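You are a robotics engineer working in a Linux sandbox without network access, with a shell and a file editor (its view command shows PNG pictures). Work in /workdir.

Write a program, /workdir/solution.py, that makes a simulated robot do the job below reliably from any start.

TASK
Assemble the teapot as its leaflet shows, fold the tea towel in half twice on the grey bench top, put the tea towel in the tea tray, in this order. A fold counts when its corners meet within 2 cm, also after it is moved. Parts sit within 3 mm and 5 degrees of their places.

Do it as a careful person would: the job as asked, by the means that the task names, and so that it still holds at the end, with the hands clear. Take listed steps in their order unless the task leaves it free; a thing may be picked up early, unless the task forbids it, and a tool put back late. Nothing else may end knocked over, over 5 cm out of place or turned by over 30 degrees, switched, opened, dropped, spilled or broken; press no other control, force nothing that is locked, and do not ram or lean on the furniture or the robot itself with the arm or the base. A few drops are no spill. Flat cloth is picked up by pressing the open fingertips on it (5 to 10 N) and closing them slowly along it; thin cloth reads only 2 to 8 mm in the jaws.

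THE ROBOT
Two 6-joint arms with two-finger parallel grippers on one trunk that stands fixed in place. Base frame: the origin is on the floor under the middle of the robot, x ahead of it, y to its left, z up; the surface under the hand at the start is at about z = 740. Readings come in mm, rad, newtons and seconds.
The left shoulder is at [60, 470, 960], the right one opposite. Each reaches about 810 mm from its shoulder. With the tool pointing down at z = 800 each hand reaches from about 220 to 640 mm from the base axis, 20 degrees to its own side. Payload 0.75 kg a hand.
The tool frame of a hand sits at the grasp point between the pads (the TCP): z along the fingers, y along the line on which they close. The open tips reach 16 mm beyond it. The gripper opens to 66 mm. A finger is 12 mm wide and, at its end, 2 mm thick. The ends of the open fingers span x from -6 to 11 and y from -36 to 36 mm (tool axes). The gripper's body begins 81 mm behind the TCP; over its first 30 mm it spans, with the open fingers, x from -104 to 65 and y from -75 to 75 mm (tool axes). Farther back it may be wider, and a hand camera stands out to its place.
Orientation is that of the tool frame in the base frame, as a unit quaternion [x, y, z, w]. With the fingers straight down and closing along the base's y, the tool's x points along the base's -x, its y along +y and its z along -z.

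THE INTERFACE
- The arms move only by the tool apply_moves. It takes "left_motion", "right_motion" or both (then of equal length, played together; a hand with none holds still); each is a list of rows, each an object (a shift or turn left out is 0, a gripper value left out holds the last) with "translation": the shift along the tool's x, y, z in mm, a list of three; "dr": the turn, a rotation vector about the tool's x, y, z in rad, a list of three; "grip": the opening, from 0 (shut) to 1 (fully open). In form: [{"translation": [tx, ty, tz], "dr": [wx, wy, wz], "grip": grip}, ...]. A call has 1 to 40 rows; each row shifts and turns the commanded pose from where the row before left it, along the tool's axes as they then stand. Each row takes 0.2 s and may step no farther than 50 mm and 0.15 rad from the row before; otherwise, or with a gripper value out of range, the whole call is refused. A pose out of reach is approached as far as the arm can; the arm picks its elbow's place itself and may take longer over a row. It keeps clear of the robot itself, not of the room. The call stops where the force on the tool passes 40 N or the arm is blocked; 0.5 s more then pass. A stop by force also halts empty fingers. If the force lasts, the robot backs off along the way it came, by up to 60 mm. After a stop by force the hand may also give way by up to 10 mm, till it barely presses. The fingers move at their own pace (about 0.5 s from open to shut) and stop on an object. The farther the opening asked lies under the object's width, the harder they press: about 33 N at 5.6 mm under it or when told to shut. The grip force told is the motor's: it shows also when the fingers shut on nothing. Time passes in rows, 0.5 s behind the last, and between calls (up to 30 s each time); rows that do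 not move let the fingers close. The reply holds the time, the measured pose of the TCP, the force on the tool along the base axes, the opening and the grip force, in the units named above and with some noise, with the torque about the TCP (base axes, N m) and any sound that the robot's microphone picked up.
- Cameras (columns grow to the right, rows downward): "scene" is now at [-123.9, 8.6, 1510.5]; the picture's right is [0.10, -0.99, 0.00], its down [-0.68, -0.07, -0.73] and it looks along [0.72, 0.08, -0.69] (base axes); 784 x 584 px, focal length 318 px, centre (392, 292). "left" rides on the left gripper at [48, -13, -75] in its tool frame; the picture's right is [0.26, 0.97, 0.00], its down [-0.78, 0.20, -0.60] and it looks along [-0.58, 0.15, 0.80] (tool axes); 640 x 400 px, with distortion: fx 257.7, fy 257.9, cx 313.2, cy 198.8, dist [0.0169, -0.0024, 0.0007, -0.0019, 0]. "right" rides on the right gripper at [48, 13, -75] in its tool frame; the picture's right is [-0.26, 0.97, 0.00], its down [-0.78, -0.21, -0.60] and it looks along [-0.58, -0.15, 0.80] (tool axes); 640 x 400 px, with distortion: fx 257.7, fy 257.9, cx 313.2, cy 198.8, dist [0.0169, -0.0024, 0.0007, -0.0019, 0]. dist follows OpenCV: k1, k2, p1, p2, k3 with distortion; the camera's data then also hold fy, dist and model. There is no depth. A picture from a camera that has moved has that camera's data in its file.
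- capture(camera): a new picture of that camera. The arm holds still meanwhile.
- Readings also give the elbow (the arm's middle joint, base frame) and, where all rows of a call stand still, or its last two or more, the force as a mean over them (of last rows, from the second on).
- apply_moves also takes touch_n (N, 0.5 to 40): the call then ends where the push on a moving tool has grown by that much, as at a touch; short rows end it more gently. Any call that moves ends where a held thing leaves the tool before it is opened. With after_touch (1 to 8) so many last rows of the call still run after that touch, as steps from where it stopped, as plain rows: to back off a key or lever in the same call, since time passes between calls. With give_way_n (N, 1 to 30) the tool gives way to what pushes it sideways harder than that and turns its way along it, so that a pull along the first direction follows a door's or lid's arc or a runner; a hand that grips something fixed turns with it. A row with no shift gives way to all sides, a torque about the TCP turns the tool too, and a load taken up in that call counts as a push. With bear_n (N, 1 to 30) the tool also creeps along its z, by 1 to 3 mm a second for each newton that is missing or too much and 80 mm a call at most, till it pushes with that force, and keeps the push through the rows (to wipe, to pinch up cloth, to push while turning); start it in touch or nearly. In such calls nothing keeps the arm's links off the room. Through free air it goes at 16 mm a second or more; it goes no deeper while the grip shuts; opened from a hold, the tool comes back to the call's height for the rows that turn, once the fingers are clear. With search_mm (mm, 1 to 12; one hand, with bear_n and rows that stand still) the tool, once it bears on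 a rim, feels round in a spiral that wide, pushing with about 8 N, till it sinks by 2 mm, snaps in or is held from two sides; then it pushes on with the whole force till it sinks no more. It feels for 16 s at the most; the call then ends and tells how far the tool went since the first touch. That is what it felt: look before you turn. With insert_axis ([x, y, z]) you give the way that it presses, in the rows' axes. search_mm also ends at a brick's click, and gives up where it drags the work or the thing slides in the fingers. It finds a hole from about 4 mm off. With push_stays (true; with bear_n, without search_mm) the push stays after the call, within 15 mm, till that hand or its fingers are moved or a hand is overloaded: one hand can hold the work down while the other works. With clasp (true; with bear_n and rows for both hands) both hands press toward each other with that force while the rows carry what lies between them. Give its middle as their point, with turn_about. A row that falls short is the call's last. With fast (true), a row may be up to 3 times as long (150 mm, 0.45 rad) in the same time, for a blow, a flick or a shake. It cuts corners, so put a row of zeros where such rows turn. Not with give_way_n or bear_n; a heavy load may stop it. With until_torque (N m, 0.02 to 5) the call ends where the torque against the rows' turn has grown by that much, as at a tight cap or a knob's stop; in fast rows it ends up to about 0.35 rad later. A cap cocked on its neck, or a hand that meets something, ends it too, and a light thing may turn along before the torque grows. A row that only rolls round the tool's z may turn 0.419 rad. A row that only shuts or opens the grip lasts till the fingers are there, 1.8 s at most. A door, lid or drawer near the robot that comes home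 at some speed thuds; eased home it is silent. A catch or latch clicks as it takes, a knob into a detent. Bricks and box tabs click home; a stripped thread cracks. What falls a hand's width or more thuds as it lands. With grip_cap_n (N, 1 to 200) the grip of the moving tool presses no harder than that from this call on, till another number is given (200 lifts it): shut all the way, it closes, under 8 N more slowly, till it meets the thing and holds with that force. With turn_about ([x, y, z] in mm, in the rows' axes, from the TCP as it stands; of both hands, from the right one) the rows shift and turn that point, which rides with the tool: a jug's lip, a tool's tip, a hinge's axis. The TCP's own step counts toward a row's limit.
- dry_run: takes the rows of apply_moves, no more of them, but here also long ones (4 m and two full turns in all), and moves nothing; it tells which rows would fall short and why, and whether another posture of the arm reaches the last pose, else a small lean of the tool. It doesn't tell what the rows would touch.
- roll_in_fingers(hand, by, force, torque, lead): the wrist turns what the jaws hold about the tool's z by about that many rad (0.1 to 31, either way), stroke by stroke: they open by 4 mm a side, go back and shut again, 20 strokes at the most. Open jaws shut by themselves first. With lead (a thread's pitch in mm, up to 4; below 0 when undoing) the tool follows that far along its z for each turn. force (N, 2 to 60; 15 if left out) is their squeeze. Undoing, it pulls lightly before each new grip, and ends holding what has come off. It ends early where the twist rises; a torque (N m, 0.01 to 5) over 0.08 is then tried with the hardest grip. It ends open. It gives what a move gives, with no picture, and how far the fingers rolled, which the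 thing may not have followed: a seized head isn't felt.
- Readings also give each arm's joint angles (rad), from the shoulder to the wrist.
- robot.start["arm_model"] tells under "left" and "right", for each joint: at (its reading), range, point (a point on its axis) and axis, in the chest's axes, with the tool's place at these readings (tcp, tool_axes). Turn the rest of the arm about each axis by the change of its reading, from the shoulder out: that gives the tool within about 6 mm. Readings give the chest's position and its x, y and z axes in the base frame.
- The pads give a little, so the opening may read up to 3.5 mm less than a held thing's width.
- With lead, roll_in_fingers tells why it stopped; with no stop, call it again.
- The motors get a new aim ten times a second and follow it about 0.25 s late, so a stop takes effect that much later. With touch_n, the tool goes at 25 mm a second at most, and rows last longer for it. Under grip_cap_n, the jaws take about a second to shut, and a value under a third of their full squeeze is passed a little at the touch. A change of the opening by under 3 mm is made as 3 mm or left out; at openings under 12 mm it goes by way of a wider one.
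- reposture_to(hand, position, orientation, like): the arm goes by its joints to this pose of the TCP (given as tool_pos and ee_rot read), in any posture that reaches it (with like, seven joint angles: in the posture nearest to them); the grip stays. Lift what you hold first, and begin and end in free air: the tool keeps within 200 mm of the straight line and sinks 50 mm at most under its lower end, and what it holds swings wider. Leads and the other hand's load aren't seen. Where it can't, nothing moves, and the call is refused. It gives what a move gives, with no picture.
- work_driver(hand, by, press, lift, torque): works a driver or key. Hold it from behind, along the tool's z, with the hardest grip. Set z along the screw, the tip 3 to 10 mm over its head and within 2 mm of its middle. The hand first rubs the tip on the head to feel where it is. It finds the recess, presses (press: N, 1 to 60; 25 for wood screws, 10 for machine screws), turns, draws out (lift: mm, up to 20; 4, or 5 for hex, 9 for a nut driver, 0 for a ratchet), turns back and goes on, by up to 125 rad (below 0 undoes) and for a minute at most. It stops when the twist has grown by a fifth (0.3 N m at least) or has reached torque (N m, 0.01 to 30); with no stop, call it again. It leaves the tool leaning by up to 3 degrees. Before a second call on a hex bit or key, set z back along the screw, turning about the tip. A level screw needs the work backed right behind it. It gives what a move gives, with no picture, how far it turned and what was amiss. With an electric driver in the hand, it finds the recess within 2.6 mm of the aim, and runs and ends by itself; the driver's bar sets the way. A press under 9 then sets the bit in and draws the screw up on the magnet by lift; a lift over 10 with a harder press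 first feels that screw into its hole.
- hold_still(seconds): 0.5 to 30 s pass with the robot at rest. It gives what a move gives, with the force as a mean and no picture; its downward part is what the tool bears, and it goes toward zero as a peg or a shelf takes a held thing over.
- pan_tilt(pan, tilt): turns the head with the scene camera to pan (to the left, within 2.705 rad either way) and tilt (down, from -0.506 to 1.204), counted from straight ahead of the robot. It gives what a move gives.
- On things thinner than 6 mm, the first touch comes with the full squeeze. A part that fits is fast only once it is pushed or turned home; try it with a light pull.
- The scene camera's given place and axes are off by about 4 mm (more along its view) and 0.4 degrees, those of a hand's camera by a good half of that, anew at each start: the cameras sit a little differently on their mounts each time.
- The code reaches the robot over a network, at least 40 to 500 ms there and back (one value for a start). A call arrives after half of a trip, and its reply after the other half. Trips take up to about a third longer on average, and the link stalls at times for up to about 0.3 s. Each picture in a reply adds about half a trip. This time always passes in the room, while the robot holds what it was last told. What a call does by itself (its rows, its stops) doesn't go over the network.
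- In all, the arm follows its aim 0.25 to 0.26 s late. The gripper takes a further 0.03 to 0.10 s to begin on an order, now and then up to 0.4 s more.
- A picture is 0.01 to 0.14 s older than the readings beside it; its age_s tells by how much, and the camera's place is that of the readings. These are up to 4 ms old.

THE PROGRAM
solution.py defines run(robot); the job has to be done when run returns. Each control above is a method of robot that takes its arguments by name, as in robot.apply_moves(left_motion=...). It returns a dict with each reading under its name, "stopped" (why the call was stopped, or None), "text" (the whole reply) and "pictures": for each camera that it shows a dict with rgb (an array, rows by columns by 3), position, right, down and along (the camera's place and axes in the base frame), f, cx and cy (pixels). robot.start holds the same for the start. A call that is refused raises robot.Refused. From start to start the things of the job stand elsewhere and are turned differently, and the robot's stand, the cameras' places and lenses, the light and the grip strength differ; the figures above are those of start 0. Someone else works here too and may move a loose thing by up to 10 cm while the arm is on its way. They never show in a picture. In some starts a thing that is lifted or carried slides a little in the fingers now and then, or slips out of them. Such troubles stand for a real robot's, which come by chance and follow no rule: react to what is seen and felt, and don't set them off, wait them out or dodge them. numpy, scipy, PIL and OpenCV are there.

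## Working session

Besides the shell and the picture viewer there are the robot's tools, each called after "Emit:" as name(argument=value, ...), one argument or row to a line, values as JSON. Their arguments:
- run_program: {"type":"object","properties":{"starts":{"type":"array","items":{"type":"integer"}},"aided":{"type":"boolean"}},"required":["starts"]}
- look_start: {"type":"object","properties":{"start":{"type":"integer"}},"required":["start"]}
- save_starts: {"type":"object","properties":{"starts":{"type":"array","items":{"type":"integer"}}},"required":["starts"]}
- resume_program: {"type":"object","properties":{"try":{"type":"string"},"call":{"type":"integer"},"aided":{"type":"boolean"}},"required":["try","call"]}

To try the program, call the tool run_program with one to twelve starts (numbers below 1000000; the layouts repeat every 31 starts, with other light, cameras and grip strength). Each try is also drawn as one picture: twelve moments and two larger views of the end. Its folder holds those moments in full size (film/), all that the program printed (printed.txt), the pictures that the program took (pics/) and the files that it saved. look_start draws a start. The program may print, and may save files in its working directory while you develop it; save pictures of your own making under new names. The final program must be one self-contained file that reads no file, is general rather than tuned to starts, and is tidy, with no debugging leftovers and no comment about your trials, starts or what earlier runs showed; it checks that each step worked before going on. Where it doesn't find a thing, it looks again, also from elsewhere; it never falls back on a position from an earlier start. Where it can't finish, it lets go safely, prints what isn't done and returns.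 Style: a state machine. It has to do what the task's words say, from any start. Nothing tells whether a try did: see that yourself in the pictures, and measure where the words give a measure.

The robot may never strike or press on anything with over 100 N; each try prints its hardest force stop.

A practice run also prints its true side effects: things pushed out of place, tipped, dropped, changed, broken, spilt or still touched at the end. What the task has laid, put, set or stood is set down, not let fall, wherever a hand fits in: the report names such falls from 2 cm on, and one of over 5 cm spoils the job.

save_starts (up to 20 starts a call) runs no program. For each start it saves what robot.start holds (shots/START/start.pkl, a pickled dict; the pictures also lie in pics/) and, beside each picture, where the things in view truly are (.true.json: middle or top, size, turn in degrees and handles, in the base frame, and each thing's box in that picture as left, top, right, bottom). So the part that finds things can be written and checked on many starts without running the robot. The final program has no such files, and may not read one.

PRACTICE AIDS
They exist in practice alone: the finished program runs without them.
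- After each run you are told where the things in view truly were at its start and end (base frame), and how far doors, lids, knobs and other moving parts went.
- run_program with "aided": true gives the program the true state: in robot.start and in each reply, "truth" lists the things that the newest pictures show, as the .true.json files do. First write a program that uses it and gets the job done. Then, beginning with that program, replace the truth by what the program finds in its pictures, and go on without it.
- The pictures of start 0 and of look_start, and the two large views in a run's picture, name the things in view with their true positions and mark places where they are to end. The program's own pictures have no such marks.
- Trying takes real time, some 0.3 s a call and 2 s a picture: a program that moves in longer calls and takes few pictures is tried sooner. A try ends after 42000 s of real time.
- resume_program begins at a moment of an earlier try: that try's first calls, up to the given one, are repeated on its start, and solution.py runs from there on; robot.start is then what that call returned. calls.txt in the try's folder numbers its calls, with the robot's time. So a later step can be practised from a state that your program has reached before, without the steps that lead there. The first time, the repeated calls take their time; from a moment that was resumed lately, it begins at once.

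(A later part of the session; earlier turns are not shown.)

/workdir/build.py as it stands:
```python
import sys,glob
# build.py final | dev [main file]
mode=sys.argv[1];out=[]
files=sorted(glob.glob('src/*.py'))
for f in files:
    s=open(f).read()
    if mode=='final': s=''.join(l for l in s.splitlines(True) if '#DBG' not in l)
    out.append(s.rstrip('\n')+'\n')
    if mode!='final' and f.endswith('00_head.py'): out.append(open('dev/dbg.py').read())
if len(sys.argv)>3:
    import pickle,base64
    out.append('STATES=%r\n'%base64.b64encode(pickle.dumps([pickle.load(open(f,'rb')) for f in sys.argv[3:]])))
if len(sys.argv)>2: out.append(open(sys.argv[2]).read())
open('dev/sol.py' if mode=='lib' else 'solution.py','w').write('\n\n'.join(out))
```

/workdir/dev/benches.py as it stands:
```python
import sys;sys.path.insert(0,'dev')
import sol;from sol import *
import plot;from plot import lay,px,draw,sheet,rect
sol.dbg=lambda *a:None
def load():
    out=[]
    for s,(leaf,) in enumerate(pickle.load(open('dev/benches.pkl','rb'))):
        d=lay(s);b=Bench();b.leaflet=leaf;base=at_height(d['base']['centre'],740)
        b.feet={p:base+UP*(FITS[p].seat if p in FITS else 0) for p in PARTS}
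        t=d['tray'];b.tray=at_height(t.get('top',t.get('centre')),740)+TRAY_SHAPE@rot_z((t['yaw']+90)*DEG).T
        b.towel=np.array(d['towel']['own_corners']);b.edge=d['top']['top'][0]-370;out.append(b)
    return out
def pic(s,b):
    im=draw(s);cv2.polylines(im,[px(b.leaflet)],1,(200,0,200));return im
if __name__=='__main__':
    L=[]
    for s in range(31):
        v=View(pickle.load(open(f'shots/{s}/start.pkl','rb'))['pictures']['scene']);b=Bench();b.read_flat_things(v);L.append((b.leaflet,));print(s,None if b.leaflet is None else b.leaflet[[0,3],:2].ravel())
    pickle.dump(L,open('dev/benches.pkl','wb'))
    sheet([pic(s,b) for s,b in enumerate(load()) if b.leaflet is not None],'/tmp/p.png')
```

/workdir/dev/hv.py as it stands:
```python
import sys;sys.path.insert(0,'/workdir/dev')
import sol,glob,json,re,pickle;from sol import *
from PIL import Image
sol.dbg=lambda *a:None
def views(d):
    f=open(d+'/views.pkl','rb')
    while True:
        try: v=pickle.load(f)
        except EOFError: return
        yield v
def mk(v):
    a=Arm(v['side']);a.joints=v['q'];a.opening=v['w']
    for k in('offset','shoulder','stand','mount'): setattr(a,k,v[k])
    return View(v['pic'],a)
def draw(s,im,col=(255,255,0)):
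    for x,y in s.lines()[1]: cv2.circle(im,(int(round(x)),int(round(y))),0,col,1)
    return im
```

```bash
cd /workdir && cat src/50_bench.py src/60_grasp.py src/80_cloth.py
```

```text
# ---------------------------------------------------------------- what stands on the bench

RED, WOOD = (-0.21, 0.77, 0.09), (-0.31, 0.34, 0.33)
TOWEL_SIZE = np.array([282.0, 402.0])
CLOTH = 1.0
TRAY_FLOOR = BENCH + 6
SQUARE = np.array([[-1, -1, 1], [1, -1, 1], [1, 1, 1], [-1, 1, 1]])
TOWEL_SHAPE = SQUARE * [*TOWEL_SIZE / 2, 2]
TRAY_SHAPE = SQUARE * [132, 101, 14]
LEAFLET_SHAPE = np.array([[0, -210, 0], [125, -210, 265], [125, 210, 265], [0, 210, 0]])
# The teapot's handle and spout: distance from its axis toward the handle, and height.
HANDLE = np.array([(68, 68), (80, 70), (93, 62), (95, 45), (90, 30), (75, 24)])
SPOUT = np.array([(-73, 32), (-81, 50), (-88, 68), (-95, 81)])
# Boxes round the hand, each from its lowest to its highest corner; for a finger, y counts outward from its pad.
FINGER_BOXES = np.array([[(-7, 0, 0), (12, 9, 16)], [(-14, 0, -20), (17, 18, 0)], [(-23, 0, -45), (22, 35, -20)],
                         [(-30, 0, -81), (22, 40, -45)]])
BODY_BOXES = np.array([[(-27, -75, -105), (24, 75, -81)], [(-104, -26, -135), (-30, 26, -95)],
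                       [(24, -28, -95), (65, 28, -70)], [(-38, -38, -225), (38, 38, -105)]])
FOREARM_RADIUS = 45
DECK = np.mgrid[172:173, -700:701:25, BENCH:870:30].reshape(3, -1).T
# Nearer than this line the robot's deck hides the bench from the scene camera.
SIGHT_LINE = np.mgrid[232:233, -700:701:20, BENCH:BENCH + 1].reshape(3, -1).T


def likeness(view, colour):
    return np.exp(-(((view.colour - colour) / [0.6, 0.22, 0.16]) ** 2).sum(2))


def along_sides(corners, count):
    shares = ((np.arange(count) + 0.5) / count)[:, None, None]
    return (corners + (np.roll(corners, -1, 0) - corners) * shares).reshape(-1, 3)


def inset(corners, point):
    """How far a point lies inside a convex outline whose corners run anticlockwise."""
    inward = np.cross(UP, unit(np.roll(corners, -1, 0) - corners))
    return ((point - corners) * inward).sum(1).min()


def fit_rectangle(view, image, shape, nearest, most_turned):
    """Where on the bench the shape has the image high inside and low outside: corners and contrast."""
    rim = along_sides(shape, 10)
    inward = np.tile(unit(np.roll(shape, 1, 0) - shape), (10, 1))
    trials = np.mgrid[nearest:830:30, -720:721:30, -most_turned:most_turned + 1:10].reshape(3, -1).T
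    for margin in (30, 12, 6, 4):
        turns = np.array([rot_z(yaw * DEG).T for yaw in trials[:, 2]])
        places = (trials * [1, 1, 0] + BENCH * UP)[:, None]
        inner, outer = [view.sample(image, view.project(places + (rim + inward * side) @ turns))
                        for side in (margin, -margin)]
        contrast = (inner - outer).mean(1)
        best = contrast.argmax()
        trials = trials[best] + np.mgrid[-4:5, -4:5, -4:5].reshape(3, -1).T * [1, 1, 0.3] * margin / 4
    return places[best] + shape @ turns[best], contrast[best]


def handle_bearing(view, foot):
    angles = np.arange(0, 360, 2) * DEG
    match = 0
    for line, colour in ((HANDLE, GREEN), (SPOUT, CREAM)):
        points = np.array([foot + line[:, :1] * direction(angle) + line[:, 1:] * UP for angle in angles])
        beside = ~TEAPOT.hides(points.reshape(-1, 3) - foot + 150 * unit(points.reshape(-1, 3) - view.eye),
                               view.eye - foot).reshape(len(angles), -1)
        match += ((view.sample(likeness(view, colour), view.project(points)) - 0.3) * beside).sum(1)
    return angles[(match + np.roll(match, 1) + np.roll(match, -1)).argmax()]


def surface(part, handle=0.0):
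    """Points all over a part, in its own frame."""
    circle = np.array([direction(angle) for angle in np.arange(0, 360, 20) * DEG])
    points = [r * circle + z * UP for r, z in part.section[:part.section[:, 1].argmax() + 1]] + [[part.height * UP]]
    if part is TEAPOT:
        points += [[(r + 7 * np.sign(r)) * direction(handle) + (z + 7) * UP for r, z in (*HANDLE, *SPOUT)]]
    return np.concatenate(points)


class Bench:
    """Where things were last seen, and how much room they leave."""

    def __init__(self):
        self.feet = {}
        self.fallen = {}    # the axes of a part that lies on its side
        self.handle = 0.0
        self.towel = self.tray = self.leaflet = None

    @property
    def poses(self):
        return {part: (foot, self.fallen.get(part, UPRIGHT)) for part, foot in self.feet.items()}

    def note(self, part, foot, axes):
        self.feet[part] = foot
        self.fallen.pop(part, None)
        if axes[2, 2] < np.cos(FALLEN / 2):
            self.fallen[part] = axes

    def read_flat_things(self, view):
        paper = np.clip(view.colour[..., 0] / 0.25, 0, 1)
        cloth = cv2.morphologyEx(likeness(view, RED), cv2.MORPH_CLOSE, np.ones((15, 15)))
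        for name, *sought in (("towel", cloth, TOWEL_SHAPE, 250, 85),
                              ("tray", likeness(view, WOOD), TRAY_SHAPE, 250, 85),
                              ("leaflet", paper, LEAFLET_SHAPE, 550, 25)):
            corners, contrast = fit_rectangle(view, *sought)
            dbg(name, corners.mean(0), bearing(corners[3] - corners[0]) / DEG, contrast)  #DBG
            if contrast > 0.2:
                setattr(self, name, corners)

    def find_stray(self, view, earlier, part):
        """Where a lost part may lie: the spot that is neither bare bench nor as it was in an earlier picture."""
        grid = np.mgrid[200:900:2.5, -600:760:2.5, BENCH:BENCH + 1][..., 0].transpose(1, 2, 0)
        now, then = view.colour_at(grid), earlier.colour_at(grid)
        change = length(now - np.clip(now, cv2.erode(then, np.ones((5, 5))), cv2.dilate(then, np.ones((5, 5)))))
        known = np.zeros(view.clear.shape, np.uint8)
        for points in (self.leaflet, *(foot + surface(other, self.handle)
                                       for other, foot in self.feet.items() if other is not part)):
            cv2.fillConvexPoly(known, cv2.convexHull(view.project(points).astype(np.int32)), 1)
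        free = view.sample(cv2.dilate(known, np.ones((7, 7))), view.project(grid)) == 0
        new = np.clip(np.minimum(change, length(now)) / 0.1 - 0.4, 0, 1) * free * view.shows(grid) * earlier.shows(grid)
        _, share, _, spot = cv2.minMaxLoc(cv2.GaussianBlur(new, (0, 0), 10))
        dbg("stray", share, grid[spot[::-1]])  #DBG
        if share < 0.4:
            raise StepFailed(f"the {part.name} is not to be seen")
        return self.on_top(view.cast(view.project(grid[spot[::-1]]), BENCH + 5))

    def on_top(self, point):
        """The point put on the bench, the flat towel or the tray's floor, whichever is there."""
        on_tray, on_towel = (inset(outline, point) > 0 for outline in (self.tray, self.towel))
        return at_height(point, TRAY_FLOOR if on_tray else BENCH + CLOTH * on_towel)

    def open_spots(self, clearance, *without):
        """Points among the things, on the bare bench or well inside the flat towel, so far from each of them."""
        near = cKDTree(self.obstacles(*without)[:, :2])
        taken = np.array([*self.tray, *self.leaflet, *self.feet.values()])[:, 1]
        grid = np.mgrid[290:620:30, taken.min():taken.max():30, BENCH:BENCH + 1].reshape(3, -1).T
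        return [self.on_top(spot) for spot in grid
                if abs(inset(self.towel, spot)) > 45 and inset(self.tray, spot) < 0
                and near.query(spot[:2])[0] > clearance]

    def footprints(self):
        """Points round everything that the towel has to keep away from."""
        circle = np.array([direction(angle) for angle in np.arange(0, 360, 10) * DEG])
        return np.concatenate([SIGHT_LINE, along_sides(self.tray, 15), self.tray, along_sides(self.leaflet, 20),
                               self.leaflet, self.feet[BASE] + (BASE.radius + 2) * circle])

    def obstacles(self, *without):
        low, high = self.leaflet[[0, 3]], self.leaflet[[1, 2]]
        points = [DECK, along_sides(self.tray, 12) + 4 * UP]
        points += [along_sides(low + (high - low) * share, 15)[::2] for share in np.linspace(0, 1, 12)]
        points += [along_sides(self.leaflet, 15)]
        points += [foot + surface(part, self.handle) @ axes.T
                   for part, (foot, axes) in self.poses.items() if part not in without]
        return np.concatenate(points)


def hand_boxes(opening):
    return np.sort(np.concatenate([*on_fingers(FINGER_BOXES, opening), BODY_BOXES]), axis=1)


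def hand_points(pose, opening):
    """Points all over the hand."""
    shares = np.mgrid[0:1:5j, 0:1:7j, 0:1:4j].reshape(3, -1).T
    return pose[0] + np.concatenate([low + (high - low) * shares for low, high in hand_boxes(opening)]) @ pose[1].T


def room(arm, pose, opening, obstacles):
    """The least distance from the hand and forearm to the obstacles."""
    points = (obstacles - pose[0]) @ pose[1]
    gaps = [length(points - np.clip(points, low, high)).min() for low, high in hand_boxes(opening)]
    elbow, wrist = arm.chain(arm.inverse(pose))[:2]
    shares = np.clip((obstacles - elbow) @ (wrist - elbow) / FOREARM ** 2, 0, 1)
    return min(*gaps, length(obstacles - elbow - shares[:, None] * (wrist - elbow)).min() - FOREARM_RADIUS)


def tool_axes(heading, lean, slant=0.0):
    """The fingers point down, leaning toward the heading and slanting to its right, and close across it."""
    return rot_z(heading) @ rot_y(-lean) @ TOOL_DOWN @ rot([slant, 0, 0])


def route(arm, goal, obstacles, load=None, step=30.0):
    """A path to the goal that rises only as far as needed. load: points of a held thing, in the tool frame."""
    near = cKDTree(obstacles)

    def free(pose):
        return (room(arm, pose, arm.opening, obstacles) > 18
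                and (load is None or near.query(pose[0] + load @ pose[1].T)[0].min() > 15))

    line = arm.line(goal, step)
    line = [arm.pose] + (arm.sweep(goal, len(line)) if any(map(arm.cramped, line)) else line)
    lifts = np.array([next((lift for lift in range(0, 300, 15) if free(raised(pose, lift))), 300) for pose in line])
    lifts = np.minimum(np.maximum.accumulate(lifts), np.maximum.accumulate(lifts[::-1])[::-1])
    lifts = np.max([lifts, np.append(lifts[1:], 0), np.append(0, lifts[:-1])], axis=0)
    path = line[:1]
    for pose in [*map(raised, line, lifts), goal]:
        if len(path) == 1 or not all(map(np.allclose, pose, path[-1])):
            path += arm.line(pose, 1.4 * step, path[-1])
    return path[1:]
# ---------------------------------------------------------------- holding the parts

# tips: height of the fingertips' lower corners on the part; aside: their distance from its axis;
# width: what they close on; gap: their opening beforehand; squeeze: their force in N;
# seat: height of its foot in the finished teapot; depth: how far it sinks in there; socket: the part that takes it.
Fit = namedtuple("Fit", "tips aside width gap squeeze seat depth socket")
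FITS = {DISH: Fit(2.0, 0, 48.0, 64, 25, 6.0, 5, BASE),
        TEALIGHT: Fit(4.0, 0, 38.0, 54, 20, 10.0, 9, DISH),
        RING: Fit(27.0, 47.3, 3.4, 26, 25, 6.0, 7, BASE),
        TEAPOT: Fit(81.0, 0, 57.8, 66, 200, 45.0, 6, RING),
        STRAINER: Fit(53.0, 0, 58.0, 66, 20, 82.0, 55, TEAPOT),
        LID: Fit(16.0, 0, 17.4, 40, 20, 141.0, 8, STRAINER)}
LEANS = np.array([*range(0, 51, 5), 53, 56, 59, 62]) * DEG


def grasp_pose(arm, part, foot, axes):
    fit = FITS[part]
    return tips_at(foot + (fit.tips + 6 * abs(axes[2, 0])) * UP + arm.sign * fit.aside * axes[:, 1], axes)


def collar_grasp(pose, axes):
    """The hand's pose with its jaws round the collar of the strainer, whichever way that lies."""
    return tips_at(pose[0] + 61 * pose[1][:, 2] + 9 * axes[:, 2], axes)


def on_edge(spot, axes):
    """The pose of the tilted strainer with the edge of its foot on a spot."""
    return spot + STRAINER.section[1, 0] * length(axes[:2, 2]) * UP, axes


def vantage(pose):
    """The pose from which the hand's camera sees well what the hand would hold at the given pose."""
    point, axes = pose
    return point + at_height(-45 * axes[:, 2], 50) + 20 * unit(at_height(axes[:, 0], 0)), axes


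def hold_cost(arm, part, pose, obstacles):
    """How awkward it is to hold a part in this pose; infinite if it will not do."""
    poses = pose, vantage(pose), raised(pose, FITS[part].depth + 20)
    body, fingers = (pose[0][2] - BENCH + (boxes * pose[1][2]).min(1).sum(1).min()
                     for boxes in (BODY_BOXES, hand_boxes(FITS[part].gap)))
    if body < 5 or fingers < -2 or not all(arm.reaches(each, margin=0.5) for each in poses):
        return np.inf
    gap = min(room(arm, each, FITS[part].gap, obstacles) for each in poses[:2])
    return 3 * max(20 - gap, 0) + 60 * (not all(map(arm.reaches, poses))) if gap > 4 else np.inf


def best_hold(arm, part, foot, lean, obstacles, headings=None, favourite=None):
    """The cost of the handiest hold on an upright part at a place, and its tool axes."""
    straight = bearing(foot - arm.shoulder) if favourite is None else favourite
    best = np.inf, None
    for heading in straight + np.arange(-135, 136, 15) * DEG if headings is None else headings:
        pose = grasp_pose(arm, part, foot, tool_axes(heading, lean))
        cost = (abs(lean) + 0.2 * abs(wrap(heading - straight))) / DEG + hold_cost(arm, part, pose, obstacles)
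        if cost < best[0]:
            best = cost, pose[1]
    return best
# ---------------------------------------------------------------- seeing the towel

FLAT, STRIP, PACKET = (402.0, 282.0), (402.0, 134.0), (196.0, 136.0)


class Cloth(namedtuple("Cloth", "middle angle size ridge splay", defaults=[0.0, 0.0])):
    """The towel as a rectangle. ridge: how much of its length is rucked up; splay: how far its layers fan out.

    Seen along its angle, the first crease is its left side and the second its near end.
    """

    @property
    def along(self):
        return direction(self.angle)

    @property
    def across(self):
        return direction(self.angle + np.pi / 2)

    def point(self, along, across, height=0.0):
        return self.middle + along * self.along + across * self.across + height * UP

    def corner(self, along, across):
        return self.point(along * self.size[0] / 2, across * self.size[1] / 2)

    def shifted(self, by):
        return self._replace(middle=self.middle + at_height(by, 0))

    def is_near(self, other, distance, angle):
        return (length(self.middle - other.middle) < distance and abs(wrap(self.angle - other.angle)) < angle
                and self.ridge < 6)

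    def clearance(self, points):
        """The distance to the nearest of the points; below zero where one lies under the cloth."""
        beyond = abs((points - self.middle) @ rot_z(self.angle))[:, :2] - np.array(self.size) / 2
        return (length(np.maximum(beyond, 0)) + np.minimum(beyond.max(1), 0)).min()


def redness(view, points):
    """How much the towel's red shows at a grid of points, from -1 to 1, and 0 where they are hidden."""
    shade = view.colour_at(points) @ [0, 1, -1]
    return (np.clip(shade / 0.25 - 1, -1, 1) * view.shows(points)).astype(np.float32)


def towel_outline(view, height):
    """Points round the largest patch of the towel's colour, taken to lie at this height."""
    grid = np.mgrid[200:900:2, -680:680:2, height:height + 0.5][..., 0].transpose(1, 2, 0)
    red = cv2.morphologyEx((redness(view, grid) > 0.2).astype(np.uint8), cv2.MORPH_OPEN, np.ones((3, 3)))
    outlines = cv2.findContours(cv2.morphologyEx(red, cv2.MORPH_CLOSE, np.ones((27, 27))), cv2.RETR_EXTERNAL,
                                cv2.CHAIN_APPROX_NONE)[0]
    if not outlines:
        raise StepFailed("the tea towel is not to be seen")
    columns, rows = max(outlines, key=cv2.contourArea)[:, 0].T
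    return grid[rows, columns]


def find_towel(view, bench, angle):
    """The towel in the shape that its outline has, facing the nearer way to this angle."""
    floor = TRAY_FLOOR if inset(bench.tray, towel_outline(view, BENCH + 4).mean(0)) > 25 else BENCH
    points = towel_outline(view, floor + 4)[:, :2].astype(np.float32)
    middle, sides, turn = cv2.minAreaRect(points)
    turn = (turn + 90 * (sides[0] < sides[1])) * DEG
    filled = cv2.contourArea(points) / (np.prod(sides) + 1)
    dbg("SEE", np.array(middle), turn / DEG, np.array(sides), filled)  #DBG
    for size in (FLAT, STRIP, PACKET):
        cloth = Cloth(at_height(middle, floor + CLOTH), angle + wrap(turn - angle, np.pi), size)
        excess = np.sort(sides)[::-1] - size
        if size == FLAT and points[:, 0].min() < SIGHT_LINE[0, 0]:
            hidden = np.clip(6 - excess[1], 0, 60)
            cloth, excess = cloth.shifted(-hidden / 2 * cloth.across), excess + [0, hidden]
        if size == STRIP:
            cloth = cloth._replace(ridge=np.clip(3 - excess[0], 0, 60))
        if filled > 0.7 and excess.min() + cloth.ridge > -25 and excess.max() < 60:
            return cloth._replace(splay=min(sides) - FLAT[1] / 2)
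    raise StepFailed("the tea towel does not lie smooth")


def find_corner(view, cloth, along, across, reach=30, height=1.0, least=0.55):
    """The cloth moved so that this corner of it lies where the picture shows it."""
    deep, wide, margin = 20, 45, 12
    wedge = np.pad(np.ones((deep, wide), np.float32), (margin, 0), constant_values=-1)
    steps = np.mgrid[-reach - margin:reach + deep, -reach - margin:reach + wide].transpose(1, 2, 0) + 0.5
    inward = np.array([-along * cloth.along, -across * cloth.across])
    red = redness(view, cloth.corner(along, across) + height * UP + steps @ inward)
    _, merit, _, spot = cv2.minMaxLoc(cv2.matchTemplate(red, wedge, cv2.TM_CCORR) / wedge.size)
    best = cloth.shifted((np.array(spot[::-1]) - reach) @ inward)
    dbg_corner(merit, best, cloth, along, across)  #DBG
    if merit < least:
        raise StepFailed("a corner of the tea towel is not where it was")
    return best
```

```bash
cd /workdir && ls runs/063_start190 && ls runs/063_start190/pics | tail -40 && sed -n 370,420p runs/063_start190/calls.txt | cut -c1-260; cat runs/063_start190/printed.txt
```

```text
calls.txt
film
film.png
pics
printed.txt
solution.py
416_scene.json
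416_scene.png
418_left.json
418_left.png
420_left.json
420_left.png
442_right.json
442_right.png
451_scene.json
451_scene.png
461_scene.json
461_scene.png
471_scene.json
471_scene.png
480_scene.json
480_scene.png
482_right.json
482_right.png
484_right.json
484_right.png
499_scene.json
499_scene.png
508_scene.json
508_scene.png
510_scene.json
510_scene.png
512_scene.json
512_scene.png
514_scene.json
514_scene.png
516_scene.json
516_scene.png
518_scene.json
518_scene.png
520_scene.json
520_scene.png
522_scene.json
522_scene.png
524_scene.json
524_scene.png
370 827.1 s pan_tilt
371 827.3 s capture
372 848.5 s apply_moves
373 848.6 s capture
374 854.3 s apply_moves
375 854.4 s capture
376 857.0 s apply_moves
377 858.7 s apply_moves
378 861.0 s apply_moves
379 862.3 s apply_moves
380 863.5 s apply_moves
381 864.8 s apply_moves
382 866.1 s apply_moves
383 867.4 s apply_moves
384 876.7 s apply_moves
385 877.8 s apply_moves
386 882.1 s apply_moves
387 883.8 s apply_moves
388 889.5 s apply_moves
389 894.6 s apply_moves
390 897.1 s apply_moves
391 899.8 s apply_moves
392 900.9 s apply_moves
393 925.2 s apply_moves
394 928.1 s apply_moves
395 928.3 s capture
396 932.1 s apply_moves
397 934.6 s apply_moves
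398 937.6 s apply_moves
399 940.7 s apply_moves
400 942.4 s apply_moves
401 944.9 s apply_moves
402 951.9 s apply_moves
403 953.2 s pan_tilt
404 953.4 s capture
405 958.0 s apply_moves
406 963.9 s apply_moves
407 965.8 s apply_moves
408 968.7 s apply_moves
409 977.4 s apply_moves
410 981.6 s apply_moves
411 983.9 s apply_moves
412 991.2 s apply_moves
413 992.5 s pan_tilt
414 992.6 s capture
415 996.3 s apply_moves
416 1001.2 s apply_moves
417 1003.1 s apply_moves
418 1005.5 s apply_moves
419 1006.7 s apply_moves
420 1014.0 s apply_moves
fold_again: stopped in row 16 (left hand): the force on the tool passed its limit at 44 N (the readings are from after the stop); the commanded pose is now the measured one
let_go_of_towel: stopped in row 9 (left hand): the force on the tool passed its limit at 41 N (the readings are from after the stop); the commanded pose is now the measured one
let_go_of_towel: stopped in row 12 (left hand): the force on the tool passed its limit at 41 N (the readings are from after the stop) (hand on the other arm); the commanded pose is now the measured one
check_result: the teapot is not to be seen
check_result: the teapot is not to be seen
check_result: the teapot is not to be seen
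check_result: the teapot is not to be seen
check_result: the teapot is not to be seen
check_result: the teapot is not to be seen
check_result: the teapot is not to be seen
check_result: the teapot is not to be seen
Not done: assemble the teapot
```

```bash
cd /workdir && ls runs/063_start190/pics | tr '\n' ' ' | sed 's/[0-9]*_[a-z]*.json//g'; ls runs/063_start190/film; cat dev/mont.py | head -30
```

```text
 000_left.png  000_right.png  000_scene.png  005_scene.png  008_left.png  010_left.png  013_left.png  015_left.png  018_left.png  020_left.png  024_right.png  027_right.png  029_right.png  032_right.png  034_right.png  037_right.png  127_right.png  135_right.png  137_right.png  148_left.png  163_left.png  166_left.png  168_left.png  178_left.png  182_right.png  192_right.png  195_right.png  205_left.png  215_left.png  218_left.png  220_left.png  230_left.png  234_left.png  244_left.png  246_left.png  249_left.png  256_left.png  259_left.png  266_left.png  268_left.png  270_left.png  283_left.png  286_left.png  296_left.png  298_left.png  300_left.png  313_left.png  317_right.png  325_right.png  328_right.png  337_left.png  345_left.png  347_left.png  349_left.png  357_left.png  360_scene.png  362_left.png  364_left.png  365_right.png  367_right.png  384_scene.png  399_scene.png  416_scene.png  418_left.png  420_left.png  442_right.png  451_scene.png  461_scene.png  471_scene.png  480_scene.png  482_right.png  484_right.png  499_scene.png  508_scene.png  510_scene.png  512_scene.png  514_scene.png  516_scene.png  518_scene.png  520_scene.png  522_scene.png  524_scene.png 00_0s.png
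01_69s.png
02_130s.png
03_210s.png
04_336s.png
05_523s.png
06_711s.png
07_877s.png
08_1024s.png
09_1120s.png
10_1136s.png
11_1157s.png
import sys,cv2,numpy as np,os
# usage: mont.py out cols scale rot files...
out,cols,sc,rot=sys.argv[1],int(sys.argv[2]),float(sys.argv[3]),int(sys.argv[4])
ims=[]
for f in sys.argv[5:]:
    im=cv2.imread(f)
    if rot and 'scene' not in f: im=im[::-1,::-1].copy()
    if im.shape[1]==784: im=im[100:500,72:712].copy()
    im=cv2.resize(im,(int(640*sc),int(400*sc)),interpolation=cv2.INTER_CUBIC if sc>1 else cv2.INTER_AREA)
    cv2.putText(im,os.path.basename(f)[:-4],(5,15),0,0.5,(0,255,255),1)
    ims.append(im)
while len(ims)%cols: ims.append(ims[0]*0)
cv2.imwrite(out,np.vstack([np.hstack(ims[i:i+cols]) for i in range(0,len(ims),cols)]))
```

View /workdir/runs/063_start190/film.png

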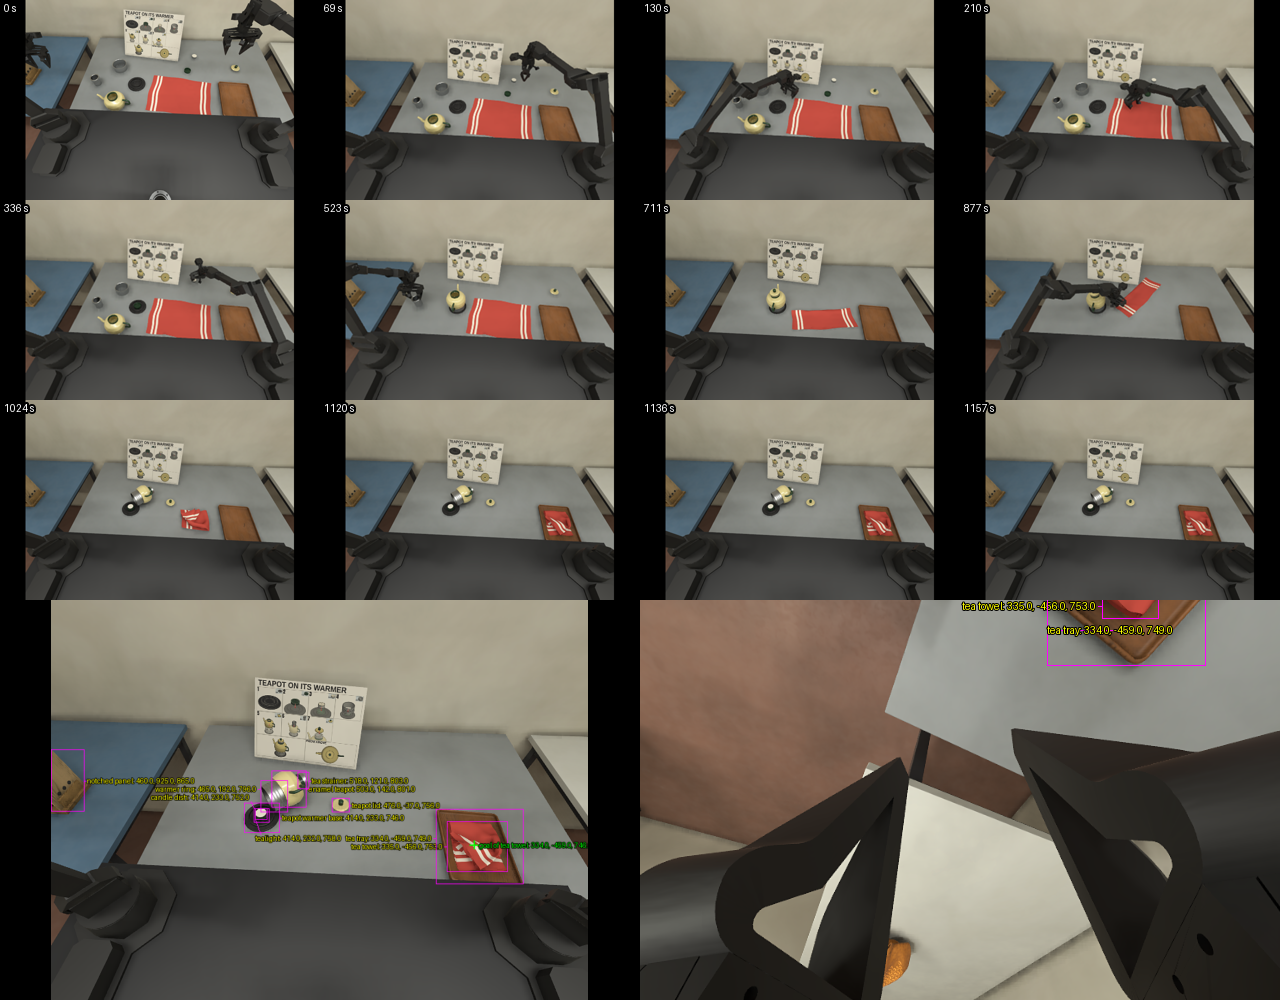

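```bash
cd /workdir && P=runs/063_start190/pics && python dev/mont.py /tmp/m.png 2 1 0 $P/399_scene.png $P/416_scene.png $P/420_left.png $P/442_right.png $P/451_scene.png runs/063_start190/film/07_877s.png && cat $P/442_right.json | head -c 1500; cat dev/guard.py; cat dev/plan_t.py; cat dev/sv.py
```

```text
{"position": [226.5, -10.1, 976.5], "right": [-0.6184, 0.7688, 0.1628], "down": [0.5307, 0.2559, 0.808], "along": [0.5796, 0.586, -0.5662], "f": 257.7, "cx": 313.2, "cy": 198.8, "fy": 257.9, "dist": [0.0169, -0.0024, 0.0007, -0.0019, 0], "model": "radial", "age_s": 0.101}_follow=Rig.follow
def follow(self,paths,*a,**k):
    L,R=self.arms;n=len(next(iter(paths.values())));P={x:paths.get(x,[x.pose]*n) for x in self.arms}
    if len(self.bench.feet)==7 and self.bench.feet[LID][2]>800:
        g=[min(room(L,l,L.opening,hand_points(r,R.opening)),room(R,r,R.opening,hand_points(l,L.opening))) for l,r in zip(P[L],P[R]) if length(l[0]-r[0])<330]
        ob=self.bench.obstacles();o=min(room(x,p,x.opening,ob) for x in paths for p in paths[x])
        bad=[(x.side,i,x.inverse(p)/DEG) for x in paths for i,p in enumerate(paths[x]) if not x.reaches(p)]
        if g and min(g)<15 or o<10 or bad: dbg('   close',min(g+[99]),'obst',o,bad[-1:])
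    r=_follow(self,paths,*a,**k)
    e={x.side:x.pose[0]-p[-1][0] for x,p in paths.items() if length(x.pose[0]-p[-1][0])>7 and p[-1][0][2]<1040}
    if e and not r: dbg('   off',e)
    return r
Rig.follow=follow
from benches import *
ims=[];B=load()
for s,b in enumerate(B):
    if b.leaflet is None or b.leaflet[0,0]<550: b.leaflet=np.array([740,b.feet[BASE][1]-130,740])+LEAFLET_SHAPE
    b.handle=np.pi
    class W: pass
    w=W();w.left,w.right=w.arms=Arm('left'),Arm('right');w.bench=b
    c=b.towel;flat=Cloth(at_height(c.mean(0),741),bearing(c[0]+c[1]-c[2]-c[3]),FLAT);out=[]
    sol.dbg=lambda *a:out.append(' '.join(f'{x:.0f}' if isinstance(x,float) else str(x[:2].round()) if isinstance(x,np.ndarray) else str(x) for x in a))
    im=pic(s,b);t=time.time()
    def show(c,col): cv2.polylines(im,[px([c.corner(*k) for k in SQUARE[:,:2]])],1,col)
    try:
        f=FirstFold(w);fp=b.footprints()[len(SIGHT_LINE):]
        if flat.clearance(fp)<10:
            goal=max((flat.shifted([x,y]) for x in range(-40,41,10) for y in range(-50,51,5)),key=lambda c:min(c.clearance(fp),22)-length(c.middle-flat.middle)/10);flat=f.strokes(flat,goal)[1]
        g={a:f.grasp(a,flat) for a in w.arms};out.append(str([(round(201-abs((tips_of(p)-flat.middle)@flat.along)),round(np.arcsin(-p[1][2,0])/DEG)) for p in g.values()])+f' {flat.clearance(fp):.0f}')
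        s0=f.place(flat,g);show(s0,(0,200,200))
        st,pk=SecondFold(w).places();show(st,(255,0,0));show(pk,(0,0,0));f.strokes(s0,st)
        tp=Tow(w).place();show(tp,(0,200,0));f.strokes(pk,tp)
    except StepFailed as e: out.append(str(e).upper())
    print(s,*out,f'{time.time()-t:.1f}s');ims.append(im)
sheet(ims,'/tmp/p.png')
import sys;sys.path.insert(0,'/workdir/dev')
from hv import *
def first_state(d):
    st=sorted(glob.glob(d+'/state*.pkl'),key=lambda f:int(re.findall(r'\d+',f)[-1]));return pickle.load(open(st[0],'rb'))
class W(Worker):
    def __init__(self,s):
        self.left,self.right=self.arms=Arm('left'),Arm('right');self.bench=b=Bench();vars(b).update(s['rest']);b.feet={p:s['feet'][p.name] for p in PARTS};self.paths=[]
        for a in self.arms:
            p=np.array([230,660*a.sign,1060.]);a.joints=a.inverse((p,a.facing(p)))
    def follow(self,paths,opening=None):
        for a,p in paths.items(): self.paths.append((a,p));a.joints=a.inverse(p[-1])
    def picture(self,c): return None
    def press(self,*a): pass
def survey(d,attempt=0):
    w=W(first_state(d))
    for arm in w.arms:
        t=sorted(w.bench.feet.values(), key=lambda foot: length(foot - arm.shoulder))[:3+attempt]
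        w.survey_pictures(arm,t,(35-20*attempt)*DEG)
    return w
if __name__=='__main__':
  for d in sys.argv[1:]:
    w=survey(d);print(d)
    for a,p in w.paths[:2]:
        for i,x in enumerate(p):
            if i%2==0 or i==len(p)-1: print(' ',i,(a.inverse(x)/DEG).round().astype(int),round(length((x[0]-a.shoulder)[:2])),round(x[0][2]),a.reaches(x))
```

View /tmp/m.png

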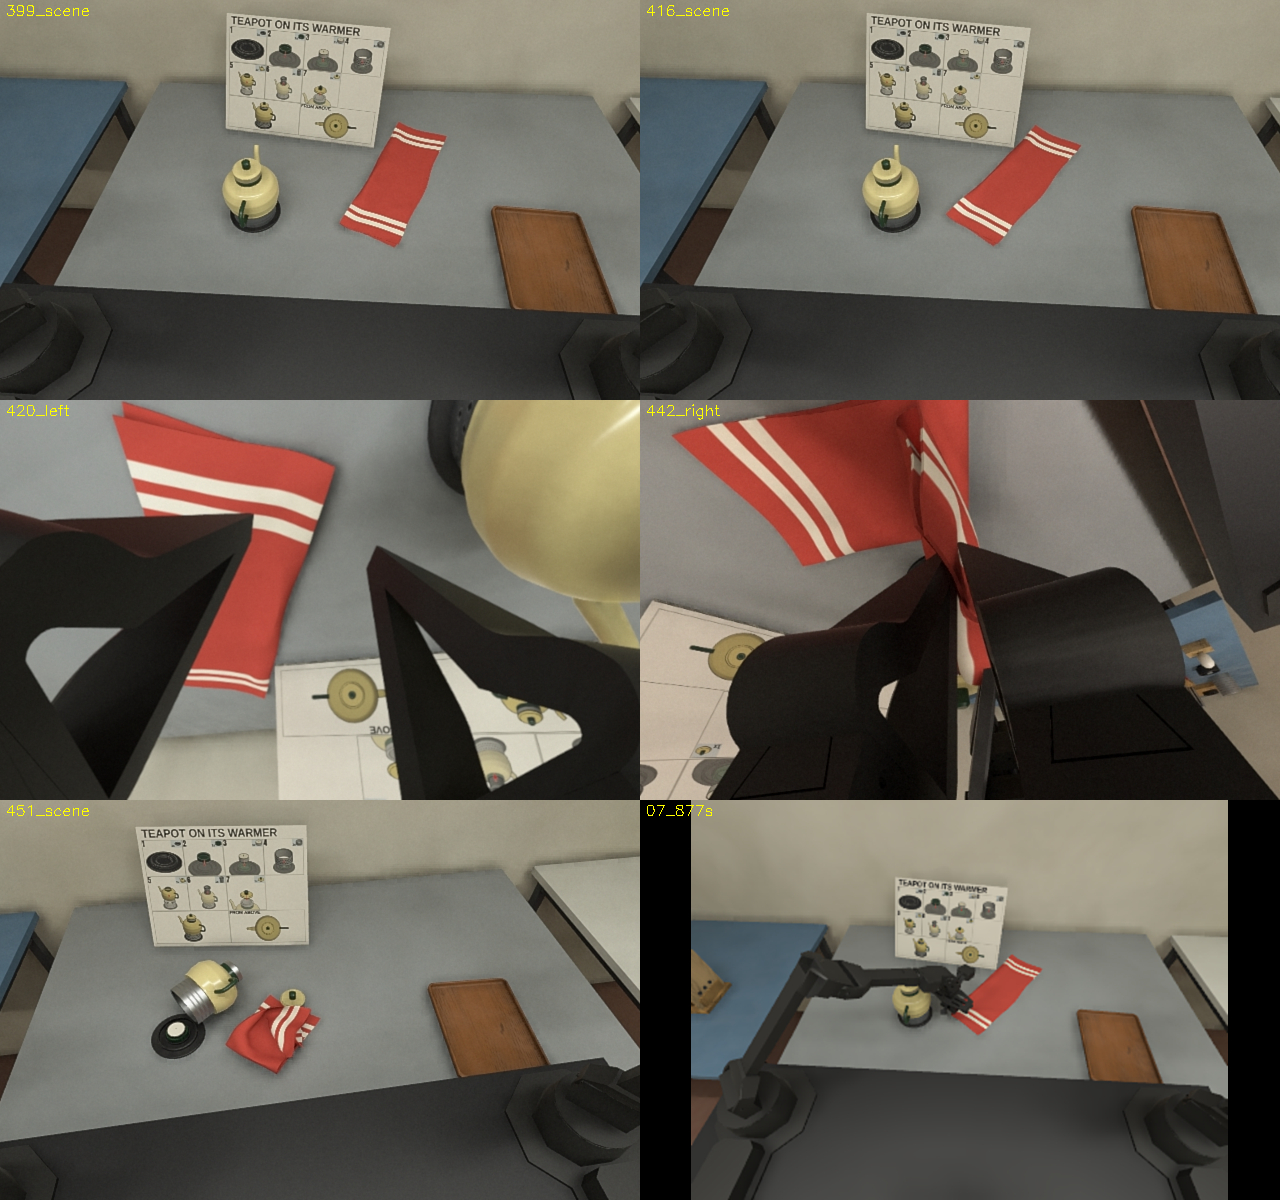

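```bash
cd /workdir && python build.py lib >/dev/null; ls runs/064_start190 | head -60 | tr '\n' ' '; cat dev/hv.py | head -30; cat dev/benches.py; cat dev/plan_f.py; grep -n "fold place\|SEE\|slide\|more\|close" runs/064_start190/printed.txt | cut -c1-220 | tail -30
```

```text
calls.txt film film.png log.txt pics printed.txt s335_scene_see.png s350_left_pinched.png s351_right_pinched.png s353_left_hanging.png s354_right_hanging.png s357_left_laid.png s358_right_laid.png s364_scene_see.png s379_scene_see.png s399_right_tent.png s401_right_under.png s405_left_scooped.png s406_right_scooped.png s408_scene_top.png s409_left_top.png s410_right_top.png s412_right_near.png s415_left_down.png s416_right_down.png s419_left_low.png s420_right_low.png s423_right_open.png s425_right_free.png s430_scene_see.png s442_scene_see.png s455_right_pinched.png s457_right_lifted.png s459_scene_towing.png s460_right_towing.png s462_right_towed.png s465_right_loose.png s469_scene_see.png s479_scene_see.png solution.py state101.pkl state125.pkl state153.pkl state179.pkl state208.pkl state232.pkl state258.pkl state283.pkl state305.pkl state331.pkl state335.pkl state360.pkl state364.pkl state375.pkl state379.pkl state406.pkl state426.pkl state430.pkl state438.pkl state442.pkl import sys;sys.path.insert(0,'/workdir/dev')
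import sol,glob,json,re,pickle;from sol import *
from PIL import Image
sol.dbg=lambda *a:None
def views(d):
    f=open(d+'/views.pkl','rb')
    while True:
        try: v=pickle.load(f)
        except EOFError: return
        yield v
def mk(v):
    a=Arm(v['side']);a.joints=v['q'];a.opening=v['w']
    for k in('offset','shoulder','stand','mount'): setattr(a,k,v[k])
    return View(v['pic'],a)
def draw(s,im,col=(255,255,0)):
    for x,y in s.lines()[1]: cv2.circle(im,(int(round(x)),int(round(y))),0,col,1)
    return im
import sys;sys.path.insert(0,'dev')
import sol;from sol import *
import plot;from plot import lay,px,draw,sheet,rect
sol.dbg=lambda *a:None
def load():
    out=[]
    for s,(leaf,) in enumerate(pickle.load(open('dev/benches.pkl','rb'))):
        d=lay(s);b=Bench();b.leaflet=leaf;base=at_height(d['base']['centre'],740)
        b.feet={p:base+UP*(FITS[p].seat if p in FITS else 0) for p in PARTS}
        t=d['tray'];b.tray=at_height(t.get('top',t.get('centre')),740)+TRAY_SHAPE@rot_z((t['yaw']+90)*DEG).T
        b.towel=np.array(d['towel']['own_corners']);b.edge=d['top']['top'][0]-370;out.append(b)
    return out
def pic(s,b):
    im=draw(s);cv2.polylines(im,[px(b.leaflet)],1,(200,0,200));return im
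if __name__=='__main__':
    L=[]
    for s in range(31):
        v=View(pickle.load(open(f'shots/{s}/start.pkl','rb'))['pictures']['scene']);b=Bench();b.read_flat_things(v);L.append((b.leaflet,));print(s,None if b.leaflet is None else b.leaflet[[0,3],:2].ravel())
    pickle.dump(L,open('dev/benches.pkl','wb'))
    sheet([pic(s,b) for s,b in enumerate(load()) if b.leaflet is not None],'/tmp/p.png')
from benches import *
import time
rng=np.random.default_rng(0);B=load()
def mk(s):
    b=B[s];d=lay(s);b.fallen={};b.feet={p:at_height(d[p.name.split()[-1]]['centre'],740) for p in PARTS};b.handle=np.pi
    class W: pass
    w=W();w.left,w.right=w.arms=Arm('left'),Arm('right');w.bench=b;return b,Assembly(w)
def built(b,A,n):
    for p in PARTS[1:n]: b.feet[p]=b.feet[BASE]+FITS[p].seat*UP
    A.built=PARTS[:n]
def show(A): return A.arm.side,A.goal,[(round(bearing(-a[:,0])/DEG),round(np.arcsin(-a[2,0])/DEG)) for a in A.axes]
b,A=mk(6);built(b,A,6);b.feet[LID]=np.array([778,-169,740.])
try: A.plan();print(show(A))
except StepFailed as e: print(e)
a=Arm('left');far=np.array([[0,0,0.]])
for p in PARTS[1:]: print(p.name,max(r for r in range(600,830,2) if any(best_hold(a,p,np.array([60+r,470,740.]),l,far,[0,.26,-.26])[1] is not None for l in LEANS)))
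ok=0
for i in range(40):
    b,A=mk(i%31);built(b,A,5)
    while 1:
        m=b.feet[BASE]+at_height(rng.normal(size=2)*110,0)
        if cKDTree(b.obstacles(STRAINER)[:,:2]).query(m[:2])[0]>40 and length(m-b.feet[BASE])>95 and m[0]>240: break
    f,ax=fallen_poses(m,36)[rng.integers(36)];b.feet[STRAINER]=f;b.fallen[STRAINER]=ax;t=time.time()
    try: A.plan();ok+=1
    except StepFailed as e: print(i,m[:2].round(),(m-b.feet[BASE])[:2].round(),round(bearing(ax[:,2])/DEG),e,round(time.time()-t,1))
print(ok)
```

```bash
cd /workdir && cat src/20_view.py; cat dev/mk.sh; ls dev; cat build.py
```

```text
# ---------------------------------------------------------------- pictures

# A finger's edges as the hand camera sees them, and its hull; y counts outward from its pad.
FINGER_EDGES = np.array([[[7.3, 0.0, 15.6], [1.3, -0.1, 15.5]],
                         [[-1.8, 0.2, 12.5], [-22.26, 5.91, -43.5]],
                         [[9.44, 2.83, 13.5], [15.83, 16.83, -18.5]]])
FINGER_HULLS = [np.array([[9.3, 0, 15.6], [-0.7, 0, 15.6], [9.3, 2.5, 15.6], [-28, 7, -58], [19, 24, -35],
                          [5, 34, -62]]),
                np.array([[19, 8, -31], [21, 23, -33], [17, 34, -35], [8, 44, -46], [-25, 60, -66], [-25, 20, -66]])]


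def on_fingers(points, opening):
    """Points of one finger, placed on both in the tool frame."""
    return [(points + [0, opening / 2, 0]) * [1, sign, 1] for sign in (1, -1)]


class View:
    """A picture with the pose of its camera; a hand's picture follows that arm's calibration."""

    def __init__(self, picture, arm=None, joints=None):
        self.rgb = picture["rgb"]
        self.focal = np.array([picture["f"], picture.get("fy", picture["f"])])
        self.centre = np.array([picture["cx"], picture["cy"]])
        self.distortion = np.array(picture.get("dist", np.zeros(5)), float)
        self.arm = arm
        hidden = np.pad(np.zeros(np.subtract(self.rgb.shape[:2], 2), np.uint8), 1, constant_values=1)
        if arm:
            self.joints = arm.joints if joints is None else joints
            self.follow_arm()
            for hull in FINGER_HULLS:
                for points in on_fingers(hull, arm.opening):
                    pixels = self.lens((points - arm.mount[0]) @ arm.mount[1]).astype(np.int32)
                    cv2.fillConvexPoly(hidden, cv2.convexHull(pixels), 1)
        else:
            axes = np.column_stack([picture[key] for key in ("right", "down", "along")])
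            self.given = np.array(picture["position"], float), rot(rotvec(axes))
            self.correct(np.zeros(6))
        self.clear = cv2.dilate(hidden, np.ones((9, 9))) == 0
        self.smooth = cv2.GaussianBlur(self.rgb.astype(np.float32) + 25, (0, 0), 0.7)
        self.tone = np.log(self.smooth)
        slope = cv2.Sobel(self.tone, -1, 1, 0) + 1j * cv2.Sobel(self.tone, -1, 0, 1)
        # The direction across the edges at each pixel, as a complex number with its angle doubled.
        self.grain = (slope ** 2).sum(2) / ((abs(slope) ** 2).sum(2) + 0.05)
        # Lightness, red over green and green over blue, each against the bare bench.
        self.colour = (self.tone - self.bench_tone()) @ np.float32([[1 / 3, 1, 0], [1 / 3, -1, 1], [1 / 3, 0, -1]])

    def follow_arm(self):
        point, axes = self.tool = self.arm.forward(self.joints + self.arm.offset)
        self.eye, self.axes = point + axes @ self.arm.mount[0], axes @ self.arm.mount[1]

    def correct(self, error):
        """Shift and turn the scene camera from its given pose, along its own axes."""
        point, axes = self.given
        self.error, self.eye, self.axes = error, point + axes @ error[:3], axes @ rot(error[3:])

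    def lens(self, points):
        """Pixels of points given in the camera's frame."""
        k1, k2, p1, p2, _ = self.distortion
        x, y = np.moveaxis(points[..., :2] / np.maximum(points[..., 2:], 1), -1, 0)
        r2 = np.minimum(x * x + y * y, 4)
        gain = 1 + k1 * r2 + k2 * r2 * r2 + np.clip(2 * p1 * y + 2 * p2 * x, -0.1, 0.1)
        return np.stack([x * gain + p2 * r2, y * gain + p1 * r2], -1) * self.focal + self.centre

    def project(self, points):
        return self.lens((points - self.eye) @ self.axes)

    def cast(self, pixel, z):
        """The point at height z that a pixel shows."""
        ideal = cv2.undistortPoints(((pixel - self.centre) / self.focal).reshape(1, 1, 2), np.eye(3), self.distortion)
        ray = self.axes @ np.append(ideal, 1)
        return self.eye + ray * (z - self.eye[2]) / min(ray[2], -0.05)

    def sample(self, image, pixels):
        x, y = np.moveaxis(np.rint(pixels).astype(int), -1, 0)
        return image[np.clip(y, 0, image.shape[0] - 1), np.clip(x, 0, image.shape[1] - 1)]

    def colour_at(self, grid):
        return cv2.remap(self.colour, self.project(grid).astype(np.float32), None, cv2.INTER_LINEAR)

    def shows(self, points):
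        return self.sample(self.clear, self.project(points))

    def bench_tone(self):
        pixels = self.project(np.mgrid[260:880:10, -480:560:10, BENCH:BENCH + 1].reshape(3, -1).T)
        tones = self.sample(self.tone, pixels[self.sample(self.clear, pixels)])
        grey = tones[abs(tones[:, 0] - tones[:, 1] - 0.05) < 0.2]
        return np.median(grey if len(grey) > 20 else self.tone[self.clear], axis=0)

    def nearest_edges(self, pixels, normals, reach):
        """How far along each normal the likeliest edge lies, and its weight from 0 to 1."""
        steps = np.arange(-reach - 1, reach + 1.01, 0.5)
        shades = 0
        for side in (-1, 0, 1):
            spots = (pixels + side * normals[:, ::-1] * [1, -1])[:, None] + normals[:, None] * steps[:, None]
            shades += cv2.remap(self.smooth, spots.astype(np.float32), None, cv2.INTER_CUBIC,
                                borderMode=cv2.BORDER_REPLICATE)
        slope = length((shades[:, 2:] - shades[:, :-2]) / shades.mean(1, keepdims=True))
        before, peak, after, steps = slope[:, :-2], slope[:, 1:-1], slope[:, 2:], steps[2:-2]
        merit = np.sqrt(peak) * ((peak >= before) & (peak > after)) * np.exp(-(steps / reach) ** 2)
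        best = np.arange(len(pixels)), merit.argmax(1)
        fine = 0.25 * (after - before)[best] / ((2 * peak - before - after)[best] + 1e-9)
        return steps[best[1]] + np.clip(fine, -0.5, 0.5), np.minimum(peak[best] / 0.1, 1) * (merit[best] > 0)


def normals_of(pixels, ahead):
    return unit((ahead - pixels)[:, ::-1] * [1, -1])


def calibrate_mount(arm, pictures):
    """Find where the camera sits on the hand from the fingers, which stay put in all its pictures."""
    view = View({**pictures[0], "rgb": np.mean([picture["rgb"] for picture in pictures], axis=0)}, arm)
    start, end = np.concatenate(on_fingers(FINGER_EDGES, arm.opening)).transpose(1, 0, 2)
    shares = np.linspace(0, 1, 14)[:, None, None]
    points, ahead = [(start + (end - start) * t).reshape(-1, 3) for t in (shares, shares + 0.01)]
    place, axes = arm.mount

    def mount(change):
        return place + 2 * change[:3], rot(0.25 * DEG * change[3:]) @ axes

    def project(spots, change):
        return view.lens((spots - mount(change)[0]) @ mount(change)[1])

    change = np.zeros(6)
    for reach in (22, 10, 4, 2):
        pixels = project(points, change)
        normals = normals_of(pixels, project(ahead, change))
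        gaps, weights = view.nearest_edges(pixels, normals, reach)
        weights *= ((pixels > 3) & (pixels < np.array(view.rgb.shape[1::-1]) - 4)).all(1)
        change = least_squares(
            lambda c: np.append((((project(points, c) - pixels) * normals).sum(1) - gaps) * weights, 0.3 * c),
            change, loss="soft_l1", f_scale=0.15 * reach).x
    dbg("mount", arm.side, change, np.median(abs(gaps)))  #DBG
    arm.mount = mount(change)
# mk.sh "python settings" [states]
(cat dev/guard.py; echo "$1") > /tmp/main.py; shift; python build.py dev /tmp/main.py "$@"
python solution.py
a2.py
asm.py
ba.pkl
ba.py
benches.pkl
benches.py
c1.py
c2.py
c3.py
c4.py
c5.py
c6.py
c7.py
c8.py
c9.py
cal_t.py
cal_u.py
cam.py
cl.py
cloth1.py
clr_t.py
col.py
crop.py
d1.py
dbg.py
errfit.py
f1.py
fal.py
fing1.py
fing2.py
fit_t.py
guard.py
h1.py
hand_t.py
hold_s.py
hold_t.py
hv.py
kin.py
kin2.py
kin3.py
kin4.py
last.sh
lay.py
lf.py
lg.sh
lib0.py
lib1.py
lint.py
log.txt
m1.py
m2.py
m3.py
m4.py
m5.py
m6.py
m7.py
m8.py
m9.py
mark.py
mark_t.py
mk.sh
mont.py
ov.py
plan_a.py
plan_f.py
plan_t.py
plot.py
prof.py
rel_t.py
rep.py
sc.py
scan_t.py
scv.py
seat_t.py
see.py
sheet.py
sol.py
src_057
src_059
src_062
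src_063
st.py
st2.py
stiff.py
survey0.py
sv.py
t1.py
t2.py
tip.py
tw.py
tw2.py
tw3.py
vw.py
import sys,glob
# build.py final | dev [main file]
mode=sys.argv[1];out=[]
files=sorted(glob.glob('src/*.py'))
for f in files:
    s=open(f).read()
    if mode=='final': s=''.join(l for l in s.splitlines(True) if '#DBG' not in l)
    out.append(s.rstrip('\n')+'\n')
    if mode!='final' and f.endswith('00_head.py'): out.append(open('dev/dbg.py').read())
if len(sys.argv)>3:
    import pickle,base64
    out.append('STATES=%r\n'%base64.b64encode(pickle.dumps([pickle.load(open(f,'rb')) for f in sys.argv[3:]])))
if len(sys.argv)>2: out.append(open(sys.argv[2]).read())
open('dev/sol.py' if mode=='lib' else 'solution.py','w').write('\n\n'.join(out))
```

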